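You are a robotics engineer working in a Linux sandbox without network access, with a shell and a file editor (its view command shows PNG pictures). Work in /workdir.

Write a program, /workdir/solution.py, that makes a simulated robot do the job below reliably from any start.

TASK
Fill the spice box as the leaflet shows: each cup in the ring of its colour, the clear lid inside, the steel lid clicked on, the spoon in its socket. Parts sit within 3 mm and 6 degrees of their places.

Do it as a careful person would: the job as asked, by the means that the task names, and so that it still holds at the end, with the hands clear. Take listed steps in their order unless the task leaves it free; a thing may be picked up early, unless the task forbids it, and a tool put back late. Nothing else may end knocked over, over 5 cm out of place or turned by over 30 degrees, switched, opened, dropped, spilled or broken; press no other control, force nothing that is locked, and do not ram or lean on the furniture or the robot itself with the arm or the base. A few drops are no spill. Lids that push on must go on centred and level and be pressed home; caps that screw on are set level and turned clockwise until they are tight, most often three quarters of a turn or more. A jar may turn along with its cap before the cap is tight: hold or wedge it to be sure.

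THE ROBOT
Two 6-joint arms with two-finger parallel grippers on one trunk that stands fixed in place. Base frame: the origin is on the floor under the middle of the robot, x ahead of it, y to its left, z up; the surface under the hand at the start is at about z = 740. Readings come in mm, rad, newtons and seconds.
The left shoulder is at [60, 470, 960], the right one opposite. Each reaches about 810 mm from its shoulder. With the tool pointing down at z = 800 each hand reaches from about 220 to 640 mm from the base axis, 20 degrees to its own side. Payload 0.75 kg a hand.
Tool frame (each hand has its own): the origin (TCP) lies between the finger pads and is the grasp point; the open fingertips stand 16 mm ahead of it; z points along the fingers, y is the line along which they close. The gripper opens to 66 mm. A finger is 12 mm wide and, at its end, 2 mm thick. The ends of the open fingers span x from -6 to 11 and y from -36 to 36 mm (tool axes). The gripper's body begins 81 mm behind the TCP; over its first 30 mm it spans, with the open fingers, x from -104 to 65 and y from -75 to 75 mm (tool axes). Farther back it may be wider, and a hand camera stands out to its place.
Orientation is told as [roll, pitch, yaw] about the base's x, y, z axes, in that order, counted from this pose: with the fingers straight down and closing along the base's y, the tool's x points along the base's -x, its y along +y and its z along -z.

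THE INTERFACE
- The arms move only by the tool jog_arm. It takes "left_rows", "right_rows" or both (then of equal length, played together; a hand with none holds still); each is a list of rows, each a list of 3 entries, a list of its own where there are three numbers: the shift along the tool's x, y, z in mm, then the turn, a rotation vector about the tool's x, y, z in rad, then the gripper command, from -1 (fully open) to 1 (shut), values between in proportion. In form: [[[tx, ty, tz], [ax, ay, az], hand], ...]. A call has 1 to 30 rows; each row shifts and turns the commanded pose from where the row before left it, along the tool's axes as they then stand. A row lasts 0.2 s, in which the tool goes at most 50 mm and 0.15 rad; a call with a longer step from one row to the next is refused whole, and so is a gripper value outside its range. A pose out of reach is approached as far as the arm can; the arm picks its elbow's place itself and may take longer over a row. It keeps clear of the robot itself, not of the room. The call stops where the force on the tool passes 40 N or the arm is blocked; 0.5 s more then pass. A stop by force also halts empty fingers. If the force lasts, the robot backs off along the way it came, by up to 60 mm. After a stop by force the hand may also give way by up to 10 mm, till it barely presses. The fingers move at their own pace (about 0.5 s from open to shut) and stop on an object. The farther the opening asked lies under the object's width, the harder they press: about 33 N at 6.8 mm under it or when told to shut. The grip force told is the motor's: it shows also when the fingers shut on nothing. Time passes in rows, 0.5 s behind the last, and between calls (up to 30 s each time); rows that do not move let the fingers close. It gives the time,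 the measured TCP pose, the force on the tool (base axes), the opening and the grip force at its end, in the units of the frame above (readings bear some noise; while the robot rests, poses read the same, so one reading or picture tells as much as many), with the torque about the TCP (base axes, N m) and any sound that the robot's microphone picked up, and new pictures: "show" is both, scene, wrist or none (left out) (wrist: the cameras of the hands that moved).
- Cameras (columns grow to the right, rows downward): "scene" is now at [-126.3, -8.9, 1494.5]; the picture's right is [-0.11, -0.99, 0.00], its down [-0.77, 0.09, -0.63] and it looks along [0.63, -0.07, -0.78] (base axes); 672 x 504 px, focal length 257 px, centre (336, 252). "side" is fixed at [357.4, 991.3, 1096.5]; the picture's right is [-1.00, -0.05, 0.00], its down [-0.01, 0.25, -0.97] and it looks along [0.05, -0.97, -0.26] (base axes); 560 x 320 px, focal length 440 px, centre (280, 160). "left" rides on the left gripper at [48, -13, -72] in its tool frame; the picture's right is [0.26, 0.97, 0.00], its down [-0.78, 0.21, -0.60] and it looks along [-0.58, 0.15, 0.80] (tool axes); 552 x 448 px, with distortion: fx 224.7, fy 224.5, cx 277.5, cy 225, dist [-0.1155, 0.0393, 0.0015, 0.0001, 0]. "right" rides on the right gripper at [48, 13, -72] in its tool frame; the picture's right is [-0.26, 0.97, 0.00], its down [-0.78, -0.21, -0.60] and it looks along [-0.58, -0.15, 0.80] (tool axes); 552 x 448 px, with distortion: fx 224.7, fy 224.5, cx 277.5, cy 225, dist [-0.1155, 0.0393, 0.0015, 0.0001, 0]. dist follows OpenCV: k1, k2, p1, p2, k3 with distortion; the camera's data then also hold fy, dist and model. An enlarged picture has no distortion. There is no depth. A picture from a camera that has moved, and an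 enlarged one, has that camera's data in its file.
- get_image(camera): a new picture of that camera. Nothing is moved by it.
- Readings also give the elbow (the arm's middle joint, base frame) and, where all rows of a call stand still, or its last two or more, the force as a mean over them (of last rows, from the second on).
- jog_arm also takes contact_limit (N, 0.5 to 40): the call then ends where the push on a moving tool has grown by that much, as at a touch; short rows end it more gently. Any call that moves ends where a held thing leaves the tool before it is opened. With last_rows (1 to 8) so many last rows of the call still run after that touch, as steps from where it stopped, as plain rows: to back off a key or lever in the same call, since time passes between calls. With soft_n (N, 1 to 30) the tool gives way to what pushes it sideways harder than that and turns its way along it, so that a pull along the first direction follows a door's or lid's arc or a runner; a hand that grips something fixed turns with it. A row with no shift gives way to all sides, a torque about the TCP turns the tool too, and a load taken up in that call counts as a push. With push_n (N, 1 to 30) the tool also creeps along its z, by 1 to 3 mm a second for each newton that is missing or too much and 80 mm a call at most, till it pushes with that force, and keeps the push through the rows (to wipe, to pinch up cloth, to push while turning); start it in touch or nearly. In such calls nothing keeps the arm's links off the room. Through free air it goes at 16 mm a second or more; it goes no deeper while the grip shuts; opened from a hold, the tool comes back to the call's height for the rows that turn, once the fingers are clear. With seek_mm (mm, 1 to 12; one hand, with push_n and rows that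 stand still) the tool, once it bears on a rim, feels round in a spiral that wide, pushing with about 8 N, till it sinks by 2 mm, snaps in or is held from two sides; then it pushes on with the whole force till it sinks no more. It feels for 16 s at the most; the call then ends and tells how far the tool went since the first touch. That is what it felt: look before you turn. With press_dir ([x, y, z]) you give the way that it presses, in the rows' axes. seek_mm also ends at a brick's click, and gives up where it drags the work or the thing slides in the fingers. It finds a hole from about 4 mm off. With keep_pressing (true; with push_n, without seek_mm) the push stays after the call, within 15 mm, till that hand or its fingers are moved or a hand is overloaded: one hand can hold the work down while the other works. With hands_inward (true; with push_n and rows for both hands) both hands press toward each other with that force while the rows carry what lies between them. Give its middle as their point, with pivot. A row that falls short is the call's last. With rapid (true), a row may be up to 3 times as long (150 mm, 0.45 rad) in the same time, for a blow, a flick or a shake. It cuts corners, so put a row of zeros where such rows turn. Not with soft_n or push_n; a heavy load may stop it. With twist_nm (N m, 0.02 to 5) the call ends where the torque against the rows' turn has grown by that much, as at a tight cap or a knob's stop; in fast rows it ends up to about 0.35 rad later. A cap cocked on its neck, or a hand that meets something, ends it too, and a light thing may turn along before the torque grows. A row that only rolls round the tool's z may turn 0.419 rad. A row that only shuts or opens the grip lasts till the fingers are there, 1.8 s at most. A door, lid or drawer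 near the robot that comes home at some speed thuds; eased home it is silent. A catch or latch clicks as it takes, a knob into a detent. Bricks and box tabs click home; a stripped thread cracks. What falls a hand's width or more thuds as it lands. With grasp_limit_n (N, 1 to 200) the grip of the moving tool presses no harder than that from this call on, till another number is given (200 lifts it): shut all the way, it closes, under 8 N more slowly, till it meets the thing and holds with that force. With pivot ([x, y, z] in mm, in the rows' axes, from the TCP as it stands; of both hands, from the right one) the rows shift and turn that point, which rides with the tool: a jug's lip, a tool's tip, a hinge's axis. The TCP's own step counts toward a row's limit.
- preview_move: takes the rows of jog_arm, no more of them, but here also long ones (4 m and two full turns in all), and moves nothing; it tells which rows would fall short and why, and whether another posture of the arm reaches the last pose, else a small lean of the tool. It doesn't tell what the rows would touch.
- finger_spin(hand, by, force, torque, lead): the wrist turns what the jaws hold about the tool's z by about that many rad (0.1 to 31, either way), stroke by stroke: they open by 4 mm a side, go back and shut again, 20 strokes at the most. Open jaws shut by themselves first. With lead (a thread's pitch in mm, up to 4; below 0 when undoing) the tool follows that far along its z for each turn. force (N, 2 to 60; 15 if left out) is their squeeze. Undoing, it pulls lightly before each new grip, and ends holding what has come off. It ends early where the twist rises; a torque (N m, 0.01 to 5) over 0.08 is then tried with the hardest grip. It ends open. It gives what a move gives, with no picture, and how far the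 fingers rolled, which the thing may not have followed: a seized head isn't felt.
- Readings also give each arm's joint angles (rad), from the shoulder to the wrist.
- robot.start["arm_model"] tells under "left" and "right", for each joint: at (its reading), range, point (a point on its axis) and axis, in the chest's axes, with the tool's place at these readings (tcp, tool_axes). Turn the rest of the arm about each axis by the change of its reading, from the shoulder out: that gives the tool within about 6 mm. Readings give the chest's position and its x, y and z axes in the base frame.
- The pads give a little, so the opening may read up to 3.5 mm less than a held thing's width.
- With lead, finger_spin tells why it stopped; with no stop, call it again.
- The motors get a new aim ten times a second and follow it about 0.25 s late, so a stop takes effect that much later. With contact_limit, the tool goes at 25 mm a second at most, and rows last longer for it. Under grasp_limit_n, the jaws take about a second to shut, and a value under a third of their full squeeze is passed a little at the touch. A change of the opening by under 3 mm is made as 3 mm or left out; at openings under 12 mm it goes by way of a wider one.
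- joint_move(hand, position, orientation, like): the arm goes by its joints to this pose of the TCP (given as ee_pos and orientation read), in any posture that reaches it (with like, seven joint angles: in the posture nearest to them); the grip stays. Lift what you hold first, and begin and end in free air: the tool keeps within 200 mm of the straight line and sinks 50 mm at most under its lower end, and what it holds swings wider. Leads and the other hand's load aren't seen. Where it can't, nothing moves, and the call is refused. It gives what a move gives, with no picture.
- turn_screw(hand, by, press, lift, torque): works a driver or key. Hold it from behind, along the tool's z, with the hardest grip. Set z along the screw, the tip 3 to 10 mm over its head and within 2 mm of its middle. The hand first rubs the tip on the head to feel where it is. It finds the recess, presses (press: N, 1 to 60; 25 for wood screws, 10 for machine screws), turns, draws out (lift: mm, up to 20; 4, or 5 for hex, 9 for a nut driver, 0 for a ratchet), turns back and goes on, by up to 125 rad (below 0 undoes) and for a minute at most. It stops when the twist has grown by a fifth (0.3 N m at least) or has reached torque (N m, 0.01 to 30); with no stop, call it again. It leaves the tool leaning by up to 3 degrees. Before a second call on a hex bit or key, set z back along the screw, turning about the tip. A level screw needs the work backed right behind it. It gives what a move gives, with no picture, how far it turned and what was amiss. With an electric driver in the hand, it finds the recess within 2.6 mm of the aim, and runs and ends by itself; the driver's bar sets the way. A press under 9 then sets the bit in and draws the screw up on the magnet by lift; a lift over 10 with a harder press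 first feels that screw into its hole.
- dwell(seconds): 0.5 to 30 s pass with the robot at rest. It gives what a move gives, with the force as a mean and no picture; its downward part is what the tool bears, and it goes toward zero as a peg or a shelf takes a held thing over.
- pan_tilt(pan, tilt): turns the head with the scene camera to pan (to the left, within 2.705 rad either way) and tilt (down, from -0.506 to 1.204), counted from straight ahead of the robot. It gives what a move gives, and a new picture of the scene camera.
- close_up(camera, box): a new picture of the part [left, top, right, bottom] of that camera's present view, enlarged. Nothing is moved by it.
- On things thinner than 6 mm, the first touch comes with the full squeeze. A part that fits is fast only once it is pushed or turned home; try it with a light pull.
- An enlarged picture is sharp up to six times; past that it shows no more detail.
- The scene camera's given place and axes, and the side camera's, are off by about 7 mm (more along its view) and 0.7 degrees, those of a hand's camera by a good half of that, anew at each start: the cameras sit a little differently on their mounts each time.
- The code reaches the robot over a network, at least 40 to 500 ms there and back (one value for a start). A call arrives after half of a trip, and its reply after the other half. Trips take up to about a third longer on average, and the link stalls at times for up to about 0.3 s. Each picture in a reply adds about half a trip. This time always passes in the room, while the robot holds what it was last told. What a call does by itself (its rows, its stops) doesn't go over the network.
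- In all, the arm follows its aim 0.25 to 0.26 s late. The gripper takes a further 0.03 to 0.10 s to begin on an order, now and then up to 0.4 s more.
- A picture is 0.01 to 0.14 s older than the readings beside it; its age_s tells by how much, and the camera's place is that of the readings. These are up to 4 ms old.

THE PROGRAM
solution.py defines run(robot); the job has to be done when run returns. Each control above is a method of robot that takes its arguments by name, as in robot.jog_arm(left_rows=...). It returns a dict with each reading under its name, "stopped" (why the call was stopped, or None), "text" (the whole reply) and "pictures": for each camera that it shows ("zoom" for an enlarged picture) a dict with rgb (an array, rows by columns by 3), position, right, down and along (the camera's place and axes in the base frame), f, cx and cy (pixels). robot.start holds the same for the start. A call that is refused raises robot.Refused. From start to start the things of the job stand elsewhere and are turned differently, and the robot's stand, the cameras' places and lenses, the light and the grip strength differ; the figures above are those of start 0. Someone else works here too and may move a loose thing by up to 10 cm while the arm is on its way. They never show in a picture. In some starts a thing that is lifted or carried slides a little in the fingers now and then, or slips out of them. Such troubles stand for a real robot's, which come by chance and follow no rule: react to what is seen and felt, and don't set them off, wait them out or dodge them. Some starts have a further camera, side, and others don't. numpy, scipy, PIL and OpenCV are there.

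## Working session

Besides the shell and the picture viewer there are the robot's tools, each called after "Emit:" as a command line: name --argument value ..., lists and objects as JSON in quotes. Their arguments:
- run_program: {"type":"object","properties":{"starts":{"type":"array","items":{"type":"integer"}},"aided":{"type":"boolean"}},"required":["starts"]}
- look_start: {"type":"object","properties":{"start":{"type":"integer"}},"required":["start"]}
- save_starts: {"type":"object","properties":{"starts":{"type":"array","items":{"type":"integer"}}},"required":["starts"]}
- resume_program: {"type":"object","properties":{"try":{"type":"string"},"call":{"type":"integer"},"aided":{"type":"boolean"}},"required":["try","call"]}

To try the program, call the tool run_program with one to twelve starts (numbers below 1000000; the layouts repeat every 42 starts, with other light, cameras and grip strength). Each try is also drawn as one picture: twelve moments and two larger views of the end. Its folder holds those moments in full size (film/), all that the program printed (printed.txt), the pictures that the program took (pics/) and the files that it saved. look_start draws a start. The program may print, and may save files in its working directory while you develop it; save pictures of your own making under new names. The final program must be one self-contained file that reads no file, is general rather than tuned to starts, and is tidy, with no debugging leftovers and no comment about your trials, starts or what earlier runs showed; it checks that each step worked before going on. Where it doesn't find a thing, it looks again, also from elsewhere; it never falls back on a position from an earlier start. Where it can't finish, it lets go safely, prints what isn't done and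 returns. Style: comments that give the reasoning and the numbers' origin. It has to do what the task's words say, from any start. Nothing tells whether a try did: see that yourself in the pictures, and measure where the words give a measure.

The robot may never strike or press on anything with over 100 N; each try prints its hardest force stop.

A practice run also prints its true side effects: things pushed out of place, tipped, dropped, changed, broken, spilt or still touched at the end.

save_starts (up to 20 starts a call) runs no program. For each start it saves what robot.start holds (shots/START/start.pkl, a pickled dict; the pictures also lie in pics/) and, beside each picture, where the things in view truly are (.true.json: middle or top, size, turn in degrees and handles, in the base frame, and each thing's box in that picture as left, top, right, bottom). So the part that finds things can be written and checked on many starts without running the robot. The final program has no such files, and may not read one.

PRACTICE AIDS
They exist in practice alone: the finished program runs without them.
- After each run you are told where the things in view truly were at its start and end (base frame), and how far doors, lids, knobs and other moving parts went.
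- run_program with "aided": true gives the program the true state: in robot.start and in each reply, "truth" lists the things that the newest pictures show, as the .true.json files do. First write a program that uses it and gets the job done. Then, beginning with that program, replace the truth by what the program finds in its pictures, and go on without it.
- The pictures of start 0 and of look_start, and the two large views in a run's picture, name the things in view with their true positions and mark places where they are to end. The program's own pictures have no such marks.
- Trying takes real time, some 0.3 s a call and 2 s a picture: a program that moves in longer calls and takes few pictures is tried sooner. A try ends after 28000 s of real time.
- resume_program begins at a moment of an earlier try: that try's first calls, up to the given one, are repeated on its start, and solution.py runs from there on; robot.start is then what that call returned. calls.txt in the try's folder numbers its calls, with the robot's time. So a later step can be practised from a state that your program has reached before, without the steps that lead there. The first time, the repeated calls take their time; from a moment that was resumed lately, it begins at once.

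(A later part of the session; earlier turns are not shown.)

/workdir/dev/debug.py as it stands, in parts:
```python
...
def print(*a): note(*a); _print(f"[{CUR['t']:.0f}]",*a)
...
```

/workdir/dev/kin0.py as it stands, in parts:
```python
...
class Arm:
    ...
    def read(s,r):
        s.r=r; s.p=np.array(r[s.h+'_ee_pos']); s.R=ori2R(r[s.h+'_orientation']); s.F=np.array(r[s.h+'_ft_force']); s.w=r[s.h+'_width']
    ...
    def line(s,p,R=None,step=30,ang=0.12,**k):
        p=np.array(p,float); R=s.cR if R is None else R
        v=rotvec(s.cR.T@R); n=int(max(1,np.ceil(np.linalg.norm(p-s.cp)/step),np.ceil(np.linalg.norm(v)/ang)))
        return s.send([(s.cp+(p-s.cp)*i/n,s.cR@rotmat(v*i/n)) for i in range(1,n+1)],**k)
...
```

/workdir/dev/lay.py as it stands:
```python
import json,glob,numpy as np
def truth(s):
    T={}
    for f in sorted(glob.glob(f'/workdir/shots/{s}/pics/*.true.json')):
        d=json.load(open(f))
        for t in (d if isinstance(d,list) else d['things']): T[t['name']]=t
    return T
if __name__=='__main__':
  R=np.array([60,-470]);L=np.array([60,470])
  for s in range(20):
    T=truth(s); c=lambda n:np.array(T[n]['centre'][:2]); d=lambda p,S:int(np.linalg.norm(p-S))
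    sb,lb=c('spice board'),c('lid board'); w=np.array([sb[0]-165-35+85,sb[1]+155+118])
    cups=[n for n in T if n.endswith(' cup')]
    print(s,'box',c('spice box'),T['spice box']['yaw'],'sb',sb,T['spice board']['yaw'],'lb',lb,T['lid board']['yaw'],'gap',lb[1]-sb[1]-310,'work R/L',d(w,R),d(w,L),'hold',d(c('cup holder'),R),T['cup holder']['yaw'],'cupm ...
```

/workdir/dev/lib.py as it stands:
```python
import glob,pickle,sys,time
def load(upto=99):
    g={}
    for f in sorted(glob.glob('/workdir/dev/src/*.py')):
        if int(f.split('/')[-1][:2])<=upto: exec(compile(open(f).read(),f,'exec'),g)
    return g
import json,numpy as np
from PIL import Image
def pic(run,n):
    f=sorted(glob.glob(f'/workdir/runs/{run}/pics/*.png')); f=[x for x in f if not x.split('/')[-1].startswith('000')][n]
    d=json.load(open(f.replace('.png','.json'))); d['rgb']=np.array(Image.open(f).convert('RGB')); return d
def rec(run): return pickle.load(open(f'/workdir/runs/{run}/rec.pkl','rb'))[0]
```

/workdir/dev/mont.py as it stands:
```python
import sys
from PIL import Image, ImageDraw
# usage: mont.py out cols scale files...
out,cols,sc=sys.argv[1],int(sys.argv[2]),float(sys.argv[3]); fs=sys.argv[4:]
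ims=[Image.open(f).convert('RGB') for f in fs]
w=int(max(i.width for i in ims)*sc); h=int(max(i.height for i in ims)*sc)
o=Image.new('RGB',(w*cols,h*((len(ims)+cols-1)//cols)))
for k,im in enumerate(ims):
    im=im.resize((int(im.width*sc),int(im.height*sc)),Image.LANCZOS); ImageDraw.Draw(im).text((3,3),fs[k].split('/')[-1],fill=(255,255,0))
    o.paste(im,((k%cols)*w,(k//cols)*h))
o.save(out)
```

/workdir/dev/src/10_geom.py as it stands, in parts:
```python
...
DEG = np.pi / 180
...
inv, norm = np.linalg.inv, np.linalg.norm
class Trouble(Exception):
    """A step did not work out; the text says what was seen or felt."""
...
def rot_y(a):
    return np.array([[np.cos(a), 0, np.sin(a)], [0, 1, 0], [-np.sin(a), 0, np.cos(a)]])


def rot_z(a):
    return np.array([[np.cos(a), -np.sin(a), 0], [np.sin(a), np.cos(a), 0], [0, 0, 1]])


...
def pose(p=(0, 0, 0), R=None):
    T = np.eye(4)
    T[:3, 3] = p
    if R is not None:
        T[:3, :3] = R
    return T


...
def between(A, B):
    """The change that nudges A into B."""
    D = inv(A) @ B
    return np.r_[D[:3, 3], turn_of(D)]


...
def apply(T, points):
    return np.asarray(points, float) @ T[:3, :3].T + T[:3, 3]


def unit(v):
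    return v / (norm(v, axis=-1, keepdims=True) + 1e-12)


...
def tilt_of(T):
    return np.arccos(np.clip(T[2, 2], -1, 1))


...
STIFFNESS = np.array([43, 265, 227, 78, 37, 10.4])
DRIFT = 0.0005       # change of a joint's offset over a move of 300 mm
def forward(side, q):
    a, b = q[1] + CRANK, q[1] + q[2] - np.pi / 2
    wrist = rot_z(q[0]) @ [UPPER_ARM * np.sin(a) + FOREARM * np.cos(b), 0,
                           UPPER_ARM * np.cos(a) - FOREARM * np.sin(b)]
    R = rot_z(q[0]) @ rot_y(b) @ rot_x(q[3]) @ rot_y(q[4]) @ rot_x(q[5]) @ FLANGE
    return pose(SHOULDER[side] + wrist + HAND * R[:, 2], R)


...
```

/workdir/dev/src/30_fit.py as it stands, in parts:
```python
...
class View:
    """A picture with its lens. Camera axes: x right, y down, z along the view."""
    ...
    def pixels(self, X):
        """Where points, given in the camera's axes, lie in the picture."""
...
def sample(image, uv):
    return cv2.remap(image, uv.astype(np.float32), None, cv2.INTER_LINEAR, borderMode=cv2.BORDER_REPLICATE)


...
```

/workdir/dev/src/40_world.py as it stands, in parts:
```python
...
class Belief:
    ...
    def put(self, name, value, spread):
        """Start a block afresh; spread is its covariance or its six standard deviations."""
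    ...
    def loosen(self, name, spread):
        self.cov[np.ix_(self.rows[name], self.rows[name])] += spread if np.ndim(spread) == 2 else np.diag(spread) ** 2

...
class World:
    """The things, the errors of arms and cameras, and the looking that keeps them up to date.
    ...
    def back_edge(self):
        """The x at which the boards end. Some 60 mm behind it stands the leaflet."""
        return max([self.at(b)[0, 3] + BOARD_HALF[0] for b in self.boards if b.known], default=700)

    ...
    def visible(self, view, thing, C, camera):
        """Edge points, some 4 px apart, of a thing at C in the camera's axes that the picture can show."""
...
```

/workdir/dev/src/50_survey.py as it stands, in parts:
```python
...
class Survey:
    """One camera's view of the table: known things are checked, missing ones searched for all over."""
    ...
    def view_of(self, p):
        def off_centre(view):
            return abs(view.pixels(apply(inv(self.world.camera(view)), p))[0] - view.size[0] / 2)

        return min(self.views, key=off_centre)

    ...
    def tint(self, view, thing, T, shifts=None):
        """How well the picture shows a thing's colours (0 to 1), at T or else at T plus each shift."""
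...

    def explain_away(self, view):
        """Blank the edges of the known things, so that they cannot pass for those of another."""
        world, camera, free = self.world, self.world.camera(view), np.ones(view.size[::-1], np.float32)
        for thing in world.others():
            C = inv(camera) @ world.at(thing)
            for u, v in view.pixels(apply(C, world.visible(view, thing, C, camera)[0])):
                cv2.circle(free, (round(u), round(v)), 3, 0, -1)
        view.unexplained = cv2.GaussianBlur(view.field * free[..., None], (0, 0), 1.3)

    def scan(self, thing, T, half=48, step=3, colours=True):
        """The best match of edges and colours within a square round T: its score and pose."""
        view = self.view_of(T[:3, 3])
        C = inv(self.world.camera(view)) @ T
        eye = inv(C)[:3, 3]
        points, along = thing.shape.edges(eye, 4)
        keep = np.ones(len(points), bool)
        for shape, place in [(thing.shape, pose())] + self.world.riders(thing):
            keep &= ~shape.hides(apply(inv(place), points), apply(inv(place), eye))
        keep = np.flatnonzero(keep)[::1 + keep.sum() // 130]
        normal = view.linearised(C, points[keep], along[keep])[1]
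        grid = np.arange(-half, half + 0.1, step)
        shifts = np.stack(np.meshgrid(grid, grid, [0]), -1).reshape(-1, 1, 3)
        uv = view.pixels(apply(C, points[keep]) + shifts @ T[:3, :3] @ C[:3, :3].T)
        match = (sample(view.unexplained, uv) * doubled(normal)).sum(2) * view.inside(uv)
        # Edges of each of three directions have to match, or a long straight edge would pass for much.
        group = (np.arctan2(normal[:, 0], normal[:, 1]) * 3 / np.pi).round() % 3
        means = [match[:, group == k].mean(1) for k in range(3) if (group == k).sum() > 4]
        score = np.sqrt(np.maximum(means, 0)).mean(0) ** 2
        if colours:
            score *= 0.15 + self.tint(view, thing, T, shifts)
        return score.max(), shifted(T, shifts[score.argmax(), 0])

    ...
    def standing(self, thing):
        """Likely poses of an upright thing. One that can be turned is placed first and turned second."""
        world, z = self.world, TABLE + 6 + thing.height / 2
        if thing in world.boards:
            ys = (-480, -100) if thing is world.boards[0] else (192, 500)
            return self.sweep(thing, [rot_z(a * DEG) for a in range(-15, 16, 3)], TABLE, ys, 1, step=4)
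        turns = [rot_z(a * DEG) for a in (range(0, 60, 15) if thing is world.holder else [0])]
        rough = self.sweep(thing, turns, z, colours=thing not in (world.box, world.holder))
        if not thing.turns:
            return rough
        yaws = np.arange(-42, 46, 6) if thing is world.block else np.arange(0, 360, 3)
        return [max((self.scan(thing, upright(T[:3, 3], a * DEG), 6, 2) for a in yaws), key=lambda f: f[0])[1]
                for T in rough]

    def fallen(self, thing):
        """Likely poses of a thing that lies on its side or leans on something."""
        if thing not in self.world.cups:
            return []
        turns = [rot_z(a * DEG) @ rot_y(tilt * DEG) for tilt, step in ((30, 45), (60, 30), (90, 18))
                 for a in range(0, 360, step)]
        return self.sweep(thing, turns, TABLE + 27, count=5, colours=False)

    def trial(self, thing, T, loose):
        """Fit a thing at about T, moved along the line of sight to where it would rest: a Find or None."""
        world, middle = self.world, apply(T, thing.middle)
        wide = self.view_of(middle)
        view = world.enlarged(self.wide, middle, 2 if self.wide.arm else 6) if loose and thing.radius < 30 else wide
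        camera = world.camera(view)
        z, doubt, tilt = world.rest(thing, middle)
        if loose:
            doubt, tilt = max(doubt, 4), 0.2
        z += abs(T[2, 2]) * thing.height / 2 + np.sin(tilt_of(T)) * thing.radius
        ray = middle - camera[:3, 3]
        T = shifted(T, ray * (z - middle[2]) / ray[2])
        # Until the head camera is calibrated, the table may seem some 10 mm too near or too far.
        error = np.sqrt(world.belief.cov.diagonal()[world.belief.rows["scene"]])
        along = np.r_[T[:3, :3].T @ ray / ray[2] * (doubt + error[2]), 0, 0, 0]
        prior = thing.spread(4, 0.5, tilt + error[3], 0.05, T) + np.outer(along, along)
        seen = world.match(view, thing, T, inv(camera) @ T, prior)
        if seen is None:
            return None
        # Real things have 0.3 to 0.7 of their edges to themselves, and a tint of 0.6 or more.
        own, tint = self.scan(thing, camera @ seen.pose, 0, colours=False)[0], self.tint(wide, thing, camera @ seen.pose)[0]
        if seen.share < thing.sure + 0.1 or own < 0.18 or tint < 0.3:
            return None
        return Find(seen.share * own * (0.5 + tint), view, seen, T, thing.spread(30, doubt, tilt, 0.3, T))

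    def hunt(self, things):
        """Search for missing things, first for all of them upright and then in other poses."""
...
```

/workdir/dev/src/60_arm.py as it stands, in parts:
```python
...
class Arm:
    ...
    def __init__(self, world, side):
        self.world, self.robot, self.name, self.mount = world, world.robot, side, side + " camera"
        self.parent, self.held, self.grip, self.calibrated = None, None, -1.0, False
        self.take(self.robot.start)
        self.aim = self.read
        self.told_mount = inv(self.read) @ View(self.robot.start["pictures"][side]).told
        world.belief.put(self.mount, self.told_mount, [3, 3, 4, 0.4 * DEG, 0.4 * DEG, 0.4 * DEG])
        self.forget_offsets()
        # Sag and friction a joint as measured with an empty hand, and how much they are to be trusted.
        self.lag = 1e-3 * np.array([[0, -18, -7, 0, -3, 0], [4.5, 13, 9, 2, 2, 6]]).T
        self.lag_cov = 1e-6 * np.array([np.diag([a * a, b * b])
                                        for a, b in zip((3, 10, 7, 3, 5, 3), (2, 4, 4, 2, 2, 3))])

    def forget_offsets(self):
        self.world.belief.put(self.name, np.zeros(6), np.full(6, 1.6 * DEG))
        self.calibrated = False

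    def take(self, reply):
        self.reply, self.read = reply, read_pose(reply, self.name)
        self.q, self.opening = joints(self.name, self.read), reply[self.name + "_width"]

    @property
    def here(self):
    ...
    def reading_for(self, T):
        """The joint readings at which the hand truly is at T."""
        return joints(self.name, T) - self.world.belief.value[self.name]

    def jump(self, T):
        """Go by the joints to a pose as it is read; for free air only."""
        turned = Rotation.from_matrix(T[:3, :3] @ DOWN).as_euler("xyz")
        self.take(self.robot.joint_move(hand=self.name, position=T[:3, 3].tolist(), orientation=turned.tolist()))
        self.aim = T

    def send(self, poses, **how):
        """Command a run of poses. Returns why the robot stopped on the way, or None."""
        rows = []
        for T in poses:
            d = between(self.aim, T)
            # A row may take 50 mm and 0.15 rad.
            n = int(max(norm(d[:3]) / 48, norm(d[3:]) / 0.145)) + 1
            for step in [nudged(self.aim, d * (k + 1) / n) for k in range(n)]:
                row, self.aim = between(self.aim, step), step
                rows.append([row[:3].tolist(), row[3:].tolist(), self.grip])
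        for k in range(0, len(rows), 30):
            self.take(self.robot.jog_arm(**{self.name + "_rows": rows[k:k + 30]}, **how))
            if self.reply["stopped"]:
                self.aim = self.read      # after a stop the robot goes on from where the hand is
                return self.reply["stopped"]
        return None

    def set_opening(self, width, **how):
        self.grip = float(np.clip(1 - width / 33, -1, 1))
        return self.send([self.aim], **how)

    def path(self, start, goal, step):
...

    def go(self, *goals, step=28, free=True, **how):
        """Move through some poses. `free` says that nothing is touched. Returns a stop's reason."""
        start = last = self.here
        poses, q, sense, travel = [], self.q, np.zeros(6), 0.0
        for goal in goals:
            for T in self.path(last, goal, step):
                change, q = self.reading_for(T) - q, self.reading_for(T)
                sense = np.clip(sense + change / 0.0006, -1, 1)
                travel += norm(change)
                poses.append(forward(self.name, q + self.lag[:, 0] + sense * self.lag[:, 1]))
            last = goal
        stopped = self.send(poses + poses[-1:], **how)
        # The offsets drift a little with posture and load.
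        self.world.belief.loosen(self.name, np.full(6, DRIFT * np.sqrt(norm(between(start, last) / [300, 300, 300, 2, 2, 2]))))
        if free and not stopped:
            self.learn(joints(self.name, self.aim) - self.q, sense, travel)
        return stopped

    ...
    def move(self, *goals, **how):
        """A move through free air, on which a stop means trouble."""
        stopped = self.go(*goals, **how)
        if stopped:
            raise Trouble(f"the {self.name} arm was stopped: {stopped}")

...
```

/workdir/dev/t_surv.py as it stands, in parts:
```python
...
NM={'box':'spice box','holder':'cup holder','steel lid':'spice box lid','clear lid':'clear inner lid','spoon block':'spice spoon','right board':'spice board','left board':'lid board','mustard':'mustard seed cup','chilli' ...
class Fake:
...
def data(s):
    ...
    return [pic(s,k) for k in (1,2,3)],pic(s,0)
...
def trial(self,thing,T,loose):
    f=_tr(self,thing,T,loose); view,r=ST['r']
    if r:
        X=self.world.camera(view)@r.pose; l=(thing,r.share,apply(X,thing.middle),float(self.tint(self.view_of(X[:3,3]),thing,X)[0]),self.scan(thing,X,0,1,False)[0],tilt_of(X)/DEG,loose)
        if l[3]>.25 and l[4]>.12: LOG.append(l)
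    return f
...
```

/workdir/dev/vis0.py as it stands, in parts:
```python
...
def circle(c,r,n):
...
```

```bash
cd /workdir/dev; python3 - <<'E'
p='src/60_arm.py'; s=open(p).read()
def rep(a,b):
    global s
    assert a in s, a
    s=s.replace(a,b)
rep("""        self.parent, self.held, self.grip, self.calibrated = None, None, -1.0, False
""","""        self.parent, self.known = None, True      # as for a Thing, since things ride on a hand
        self.held, self.grip = None, -1.0
""")
rep("""        self.calibrated = False

    def take""","""        self.calibrated, self.misses = False, 0

    def take""")
rep("""reply[self.name + "_width"]
""","""reply[self.name + "_width"]
        self.world.heard += "".join(line for line in reply["text"].splitlines() if line.startswith("heard"))
""")
rep("""    def jump(self, T):""","""    def bearing(self, force, point):
        \"\"\"How far past their place the joints have to be sent for a point on the hand to exert a force.

        A command that just lies deeper would also push sideways, the joints being unequally soft.
        \"\"\"
        ends = [apply(forward(self.name, self.q + 1e-4 * d), point) for d in np.eye(6)]
        return (ends - apply(forward(self.name, self.q), point)) / 1e-4 @ force / 1000 / STIFFNESS

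    def jump(self, T):""")
rep("""    def send(self, poses, **how):""","""    def send(self, poses):""")
rep("""rows[k:k + 30]}, **how))""","""rows[k:k + 30]}))""")
rep("""    def set_opening(self, width, **how):
        self.grip = float(np.clip(1 - width / 33, -1, 1))
        return self.send([self.aim], **how)
""","""    def ask_opening(self, width):
        \"\"\"The fingers go to this width along with the next move.\"\"\"
        self.grip = float(np.clip(1 - width / 33, -1, 1))

    def set_opening(self, width):
        self.ask_opening(width)
        self.send([self.aim])
""")
rep('''    def go(self, *goals, step=28, free=True, **how):
        """Move through some poses. `free` says that nothing is touched. Returns a stop's reason."""
''','''    def go(self, *goals, step=28, extra=None):
        """Move through some poses, `step` a row. Returns why the robot stopped on the way, or None.

        A move that ends in touch is given `extra`, joint angles to add for the force that it is to exert.
        """
''')
rep("""                change, q = self.reading_for(T) - q, self.reading_for(T)
                sense = np.clip(sense + change / 0.0006, -1, 1)
                travel += norm(change)
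""","""                change = self.reading_for(T) + (0 if extra is None else extra) - q
                q, travel = q + change, travel + norm(change)
                sense = np.clip(sense + change / 0.0006, -1, 1)
""")
rep("""        stopped = self.send(poses + poses[-1:], **how)
        # The offsets drift a little with posture and load.
        self.world.belief.loosen(self.name, np.full(6, DRIFT * np.sqrt(norm(between(start, last) / [300, 300, 300, 2, 2, 2]))))
        if free and not stopped:
""","""        stopped = self.send(poses + poses[-1:])
        length = norm(between(start, last) / [300, 300, 300, 2, 2, 2])
        self.world.belief.loosen(self.name, np.full(6, DRIFT * np.sqrt(length)))
        if extra is None and not stopped:
""")
rep("""        \"\"\"A move through free air, on which a stop means trouble.\"\"\"""","""        \"\"\"A move on which a stop means trouble.\"\"\"""")
rep("""            raise Trouble(f"the {self.name} arm was stopped: {stopped}")""","""            raise Trouble(stopped.split(";")[0])""")
open(p,'w').write(s)

p='src/50_survey.py'; s=open(p).read()
rep("""    def explain_away(self, view):""","""    def metal(self, view, thing, T, shifts):
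        \"\"\"How free of hue (0 to 1) the picture is on the side of a cup that faces the camera.\"\"\"
        camera = self.world.camera(view)
        side = thing.middle + thing.radius * unit(apply(inv(T), camera[:3, 3]) * [1, 1, 0])
        colour = sample(view.colour, view.pixels(apply(inv(camera), apply(T, side) + shifts)))[:, 0]
        return np.exp(-0.5 * (colour.std(1) / 0.2) ** 2)

    def explain_away(self, view):""")
rep("step=3, colours=True):","step=3, colours=None):")
rep("score *= 0.15 + self.tint(view, thing, T, shifts)","score *= 0.15 + colours(view, thing, T, shifts)")
rep("TABLE, ys, 1, step=4)","TABLE, ys, 1, step=4,\n                              colours=self.tint)")
rep("colours=thing not in (world.box, world.holder))","colours=None if thing in (world.box, world.holder) else self.tint)")
rep("a * DEG), 6, 2) for a in yaws)","a * DEG), 6, 2, self.tint) for a in yaws)")
rep("count=5, colours=False)","count=5, colours=self.metal)")
rep("camera @ seen.pose, 0, colours=False)[0]","camera @ seen.pose, 0)[0]")
open(p,'w').write(s)
E
sed -i 's/self.scan(thing,X,0,1,False)/self.scan(thing,X,0,1)/' t_surv.py
(timeout 500 python3 t_surv.py 6 > a.txt 2>&1 &) ; timeout 500 python3 t_surv.py 15 > b.txt 2>&1; sleep 8; cat a.txt b.txt | tr '|' '\n' | grep "chil\|turm"
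```

```text
chil - x- MISSING
turm 86/77/63 x51/26/16
chil 77/76/45 x-
turm 64/40/40L x65/40/33L t60/90
```

```bash
cd /workdir/dev; cat > t_fall.py <<'E'
from t_surv import *
s=int(sys.argv[1]); name=sys.argv[2]; T=lay.truth(s)
tiles,full=data(s); w=World(Fake(tiles,full)); wide=View(full); wide.arm=None; w.belief.put('shake',pose(),np.ones(6)*1e-4); sv=Survey(w,wide)
th=[t for t in w.things if t.name==name][0]
sv.hunt([t for t in w.things[:-1] if t is not th])
for v in sv.views: sv.explain_away(v)
tr=T[NM.get(name,name+' cup')]; c=np.array(tr['centre'])
print('edge',w.table_edge,w.back_edge(),c)
R=[]
for tilt in (30,45,60,75,90,105):
  for a in range(0,360,15):
    Rm=rot_z(a*DEG)@rot_y(tilt*DEG); sc,X=sv.scan(th,pose(c-Rm@th.middle,Rm),20,2); R.append((sc,tilt,a,apply(X,th.middle).round(),X))
R.sort(key=lambda r:-r[0])
for r in R[:8]: print(r[:4])
v=sv.view_of(c); cam=w.camera(v); ims=[]
for r in R[:4]:
    C=inv(cam)@r[4]; P=w.visible(v,th,C,cam)[0]; m=v.pixels(apply(inv(cam),c)).astype(int)
    im=cv2.resize((v.rgb[m[1]-35:m[1]+35,m[0]-35:m[0]+35,::-1]**.7*255).astype(np.uint8),None,fx=4,fy=4,interpolation=cv2.INTER_CUBIC)
    for u in (v.pixels(apply(C,P))-m+35.5)*4: cv2.circle(im,(int(u[0]),int(u[1])),1,(0,255,0),-1)
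    ims.append(im)
cv2.imwrite(f'f{s}.png',np.hstack(ims))
for X in sv.fallen(th): print(apply(X,th.middle).round(),tilt_of(X)/DEG,sv.scan(th,X,0)[0])
E
(python3 t_fall.py 6 chilli > a.txt 2>&1 &); python3 t_fall.py 15 turmeric > b.txt 2>&1; sleep 6; cat a.txt b.txt; rm -f m.png; python3 mont.py m.png 1 1 f6.png f15.png
```

```text
edge 231.0 612.2783114524968 [ 639. -198.  767.]
(np.float64(0.3705451322429547), 75, 270, array([ 639., -184.,  767.]))
(np.float64(0.35470412997134937), 45, 225, array([ 639., -178.,  767.]))
(np.float64(0.3458076540861615), 105, 285, array([ 641., -202.,  767.]))
(np.float64(0.3332097123113346), 75, 255, array([ 639., -186.,  767.]))
(np.float64(0.3328220521402733), 60, 165, array([ 649., -188.,  767.]))
(np.float64(0.3279975294047069), 45, 165, array([ 645., -188.,  767.]))
(np.float64(0.32042944581370514), 30, 150, array([ 639., -186.,  767.]))
(np.float64(0.3192363158998707), 45, 210, array([ 641., -182.,  767.]))
[ 266. -348.  767.] 29.99999999999999 0.34510760719363187
[ 641. -195.  767.] 59.99999999999999 0.2982979363566769
[ 488. -366.  767.] 59.99999999999999 0.2813480559932676
[677. -48. 767.] 90.0 0.2507182727833562
[677.  99. 767.] 59.99999999999999 0.22782378768619646
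edge 243.0 626.3682814950948 [ 243. -383.  761.]
(np.float64(0.4646621015761354), 60, 270, array([ 249., -387.,  761.]))
(np.float64(0.43854192799168007), 30, 135, array([ 249., -385.,  761.]))
(np.float64(0.41610834032558675), 45, 120, array([ 249., -387.,  761.]))
(np.float64(0.40789590401685344), 30, 120, array([ 245., -381.,  761.]))
(np.float64(0.37643922769301763), 45, 135, array([ 249., -385.,  761.]))
(np.float64(0.35426961789416894), 30, 165, array([ 249., -377.,  761.]))
(np.float64(0.35316637925637845), 30, 150, array([ 249., -381.,  761.]))
(np.float64(0.3504969552372467), 105, 285, array([ 251., -395.,  761.]))
[ 247. -384.  767.] 59.99999999999999 0.4697701899803919
[ 244. -357.  767.] 59.99999999999999 0.3210129427722453
[ 286. -219.  767.] 29.99999999999999 0.2831240517429392
[688. 594. 767.] 59.99999999999999 0.29227077324213124
[ 502. -360.  767.] 59.99999999999999 0.25361355746467884
```

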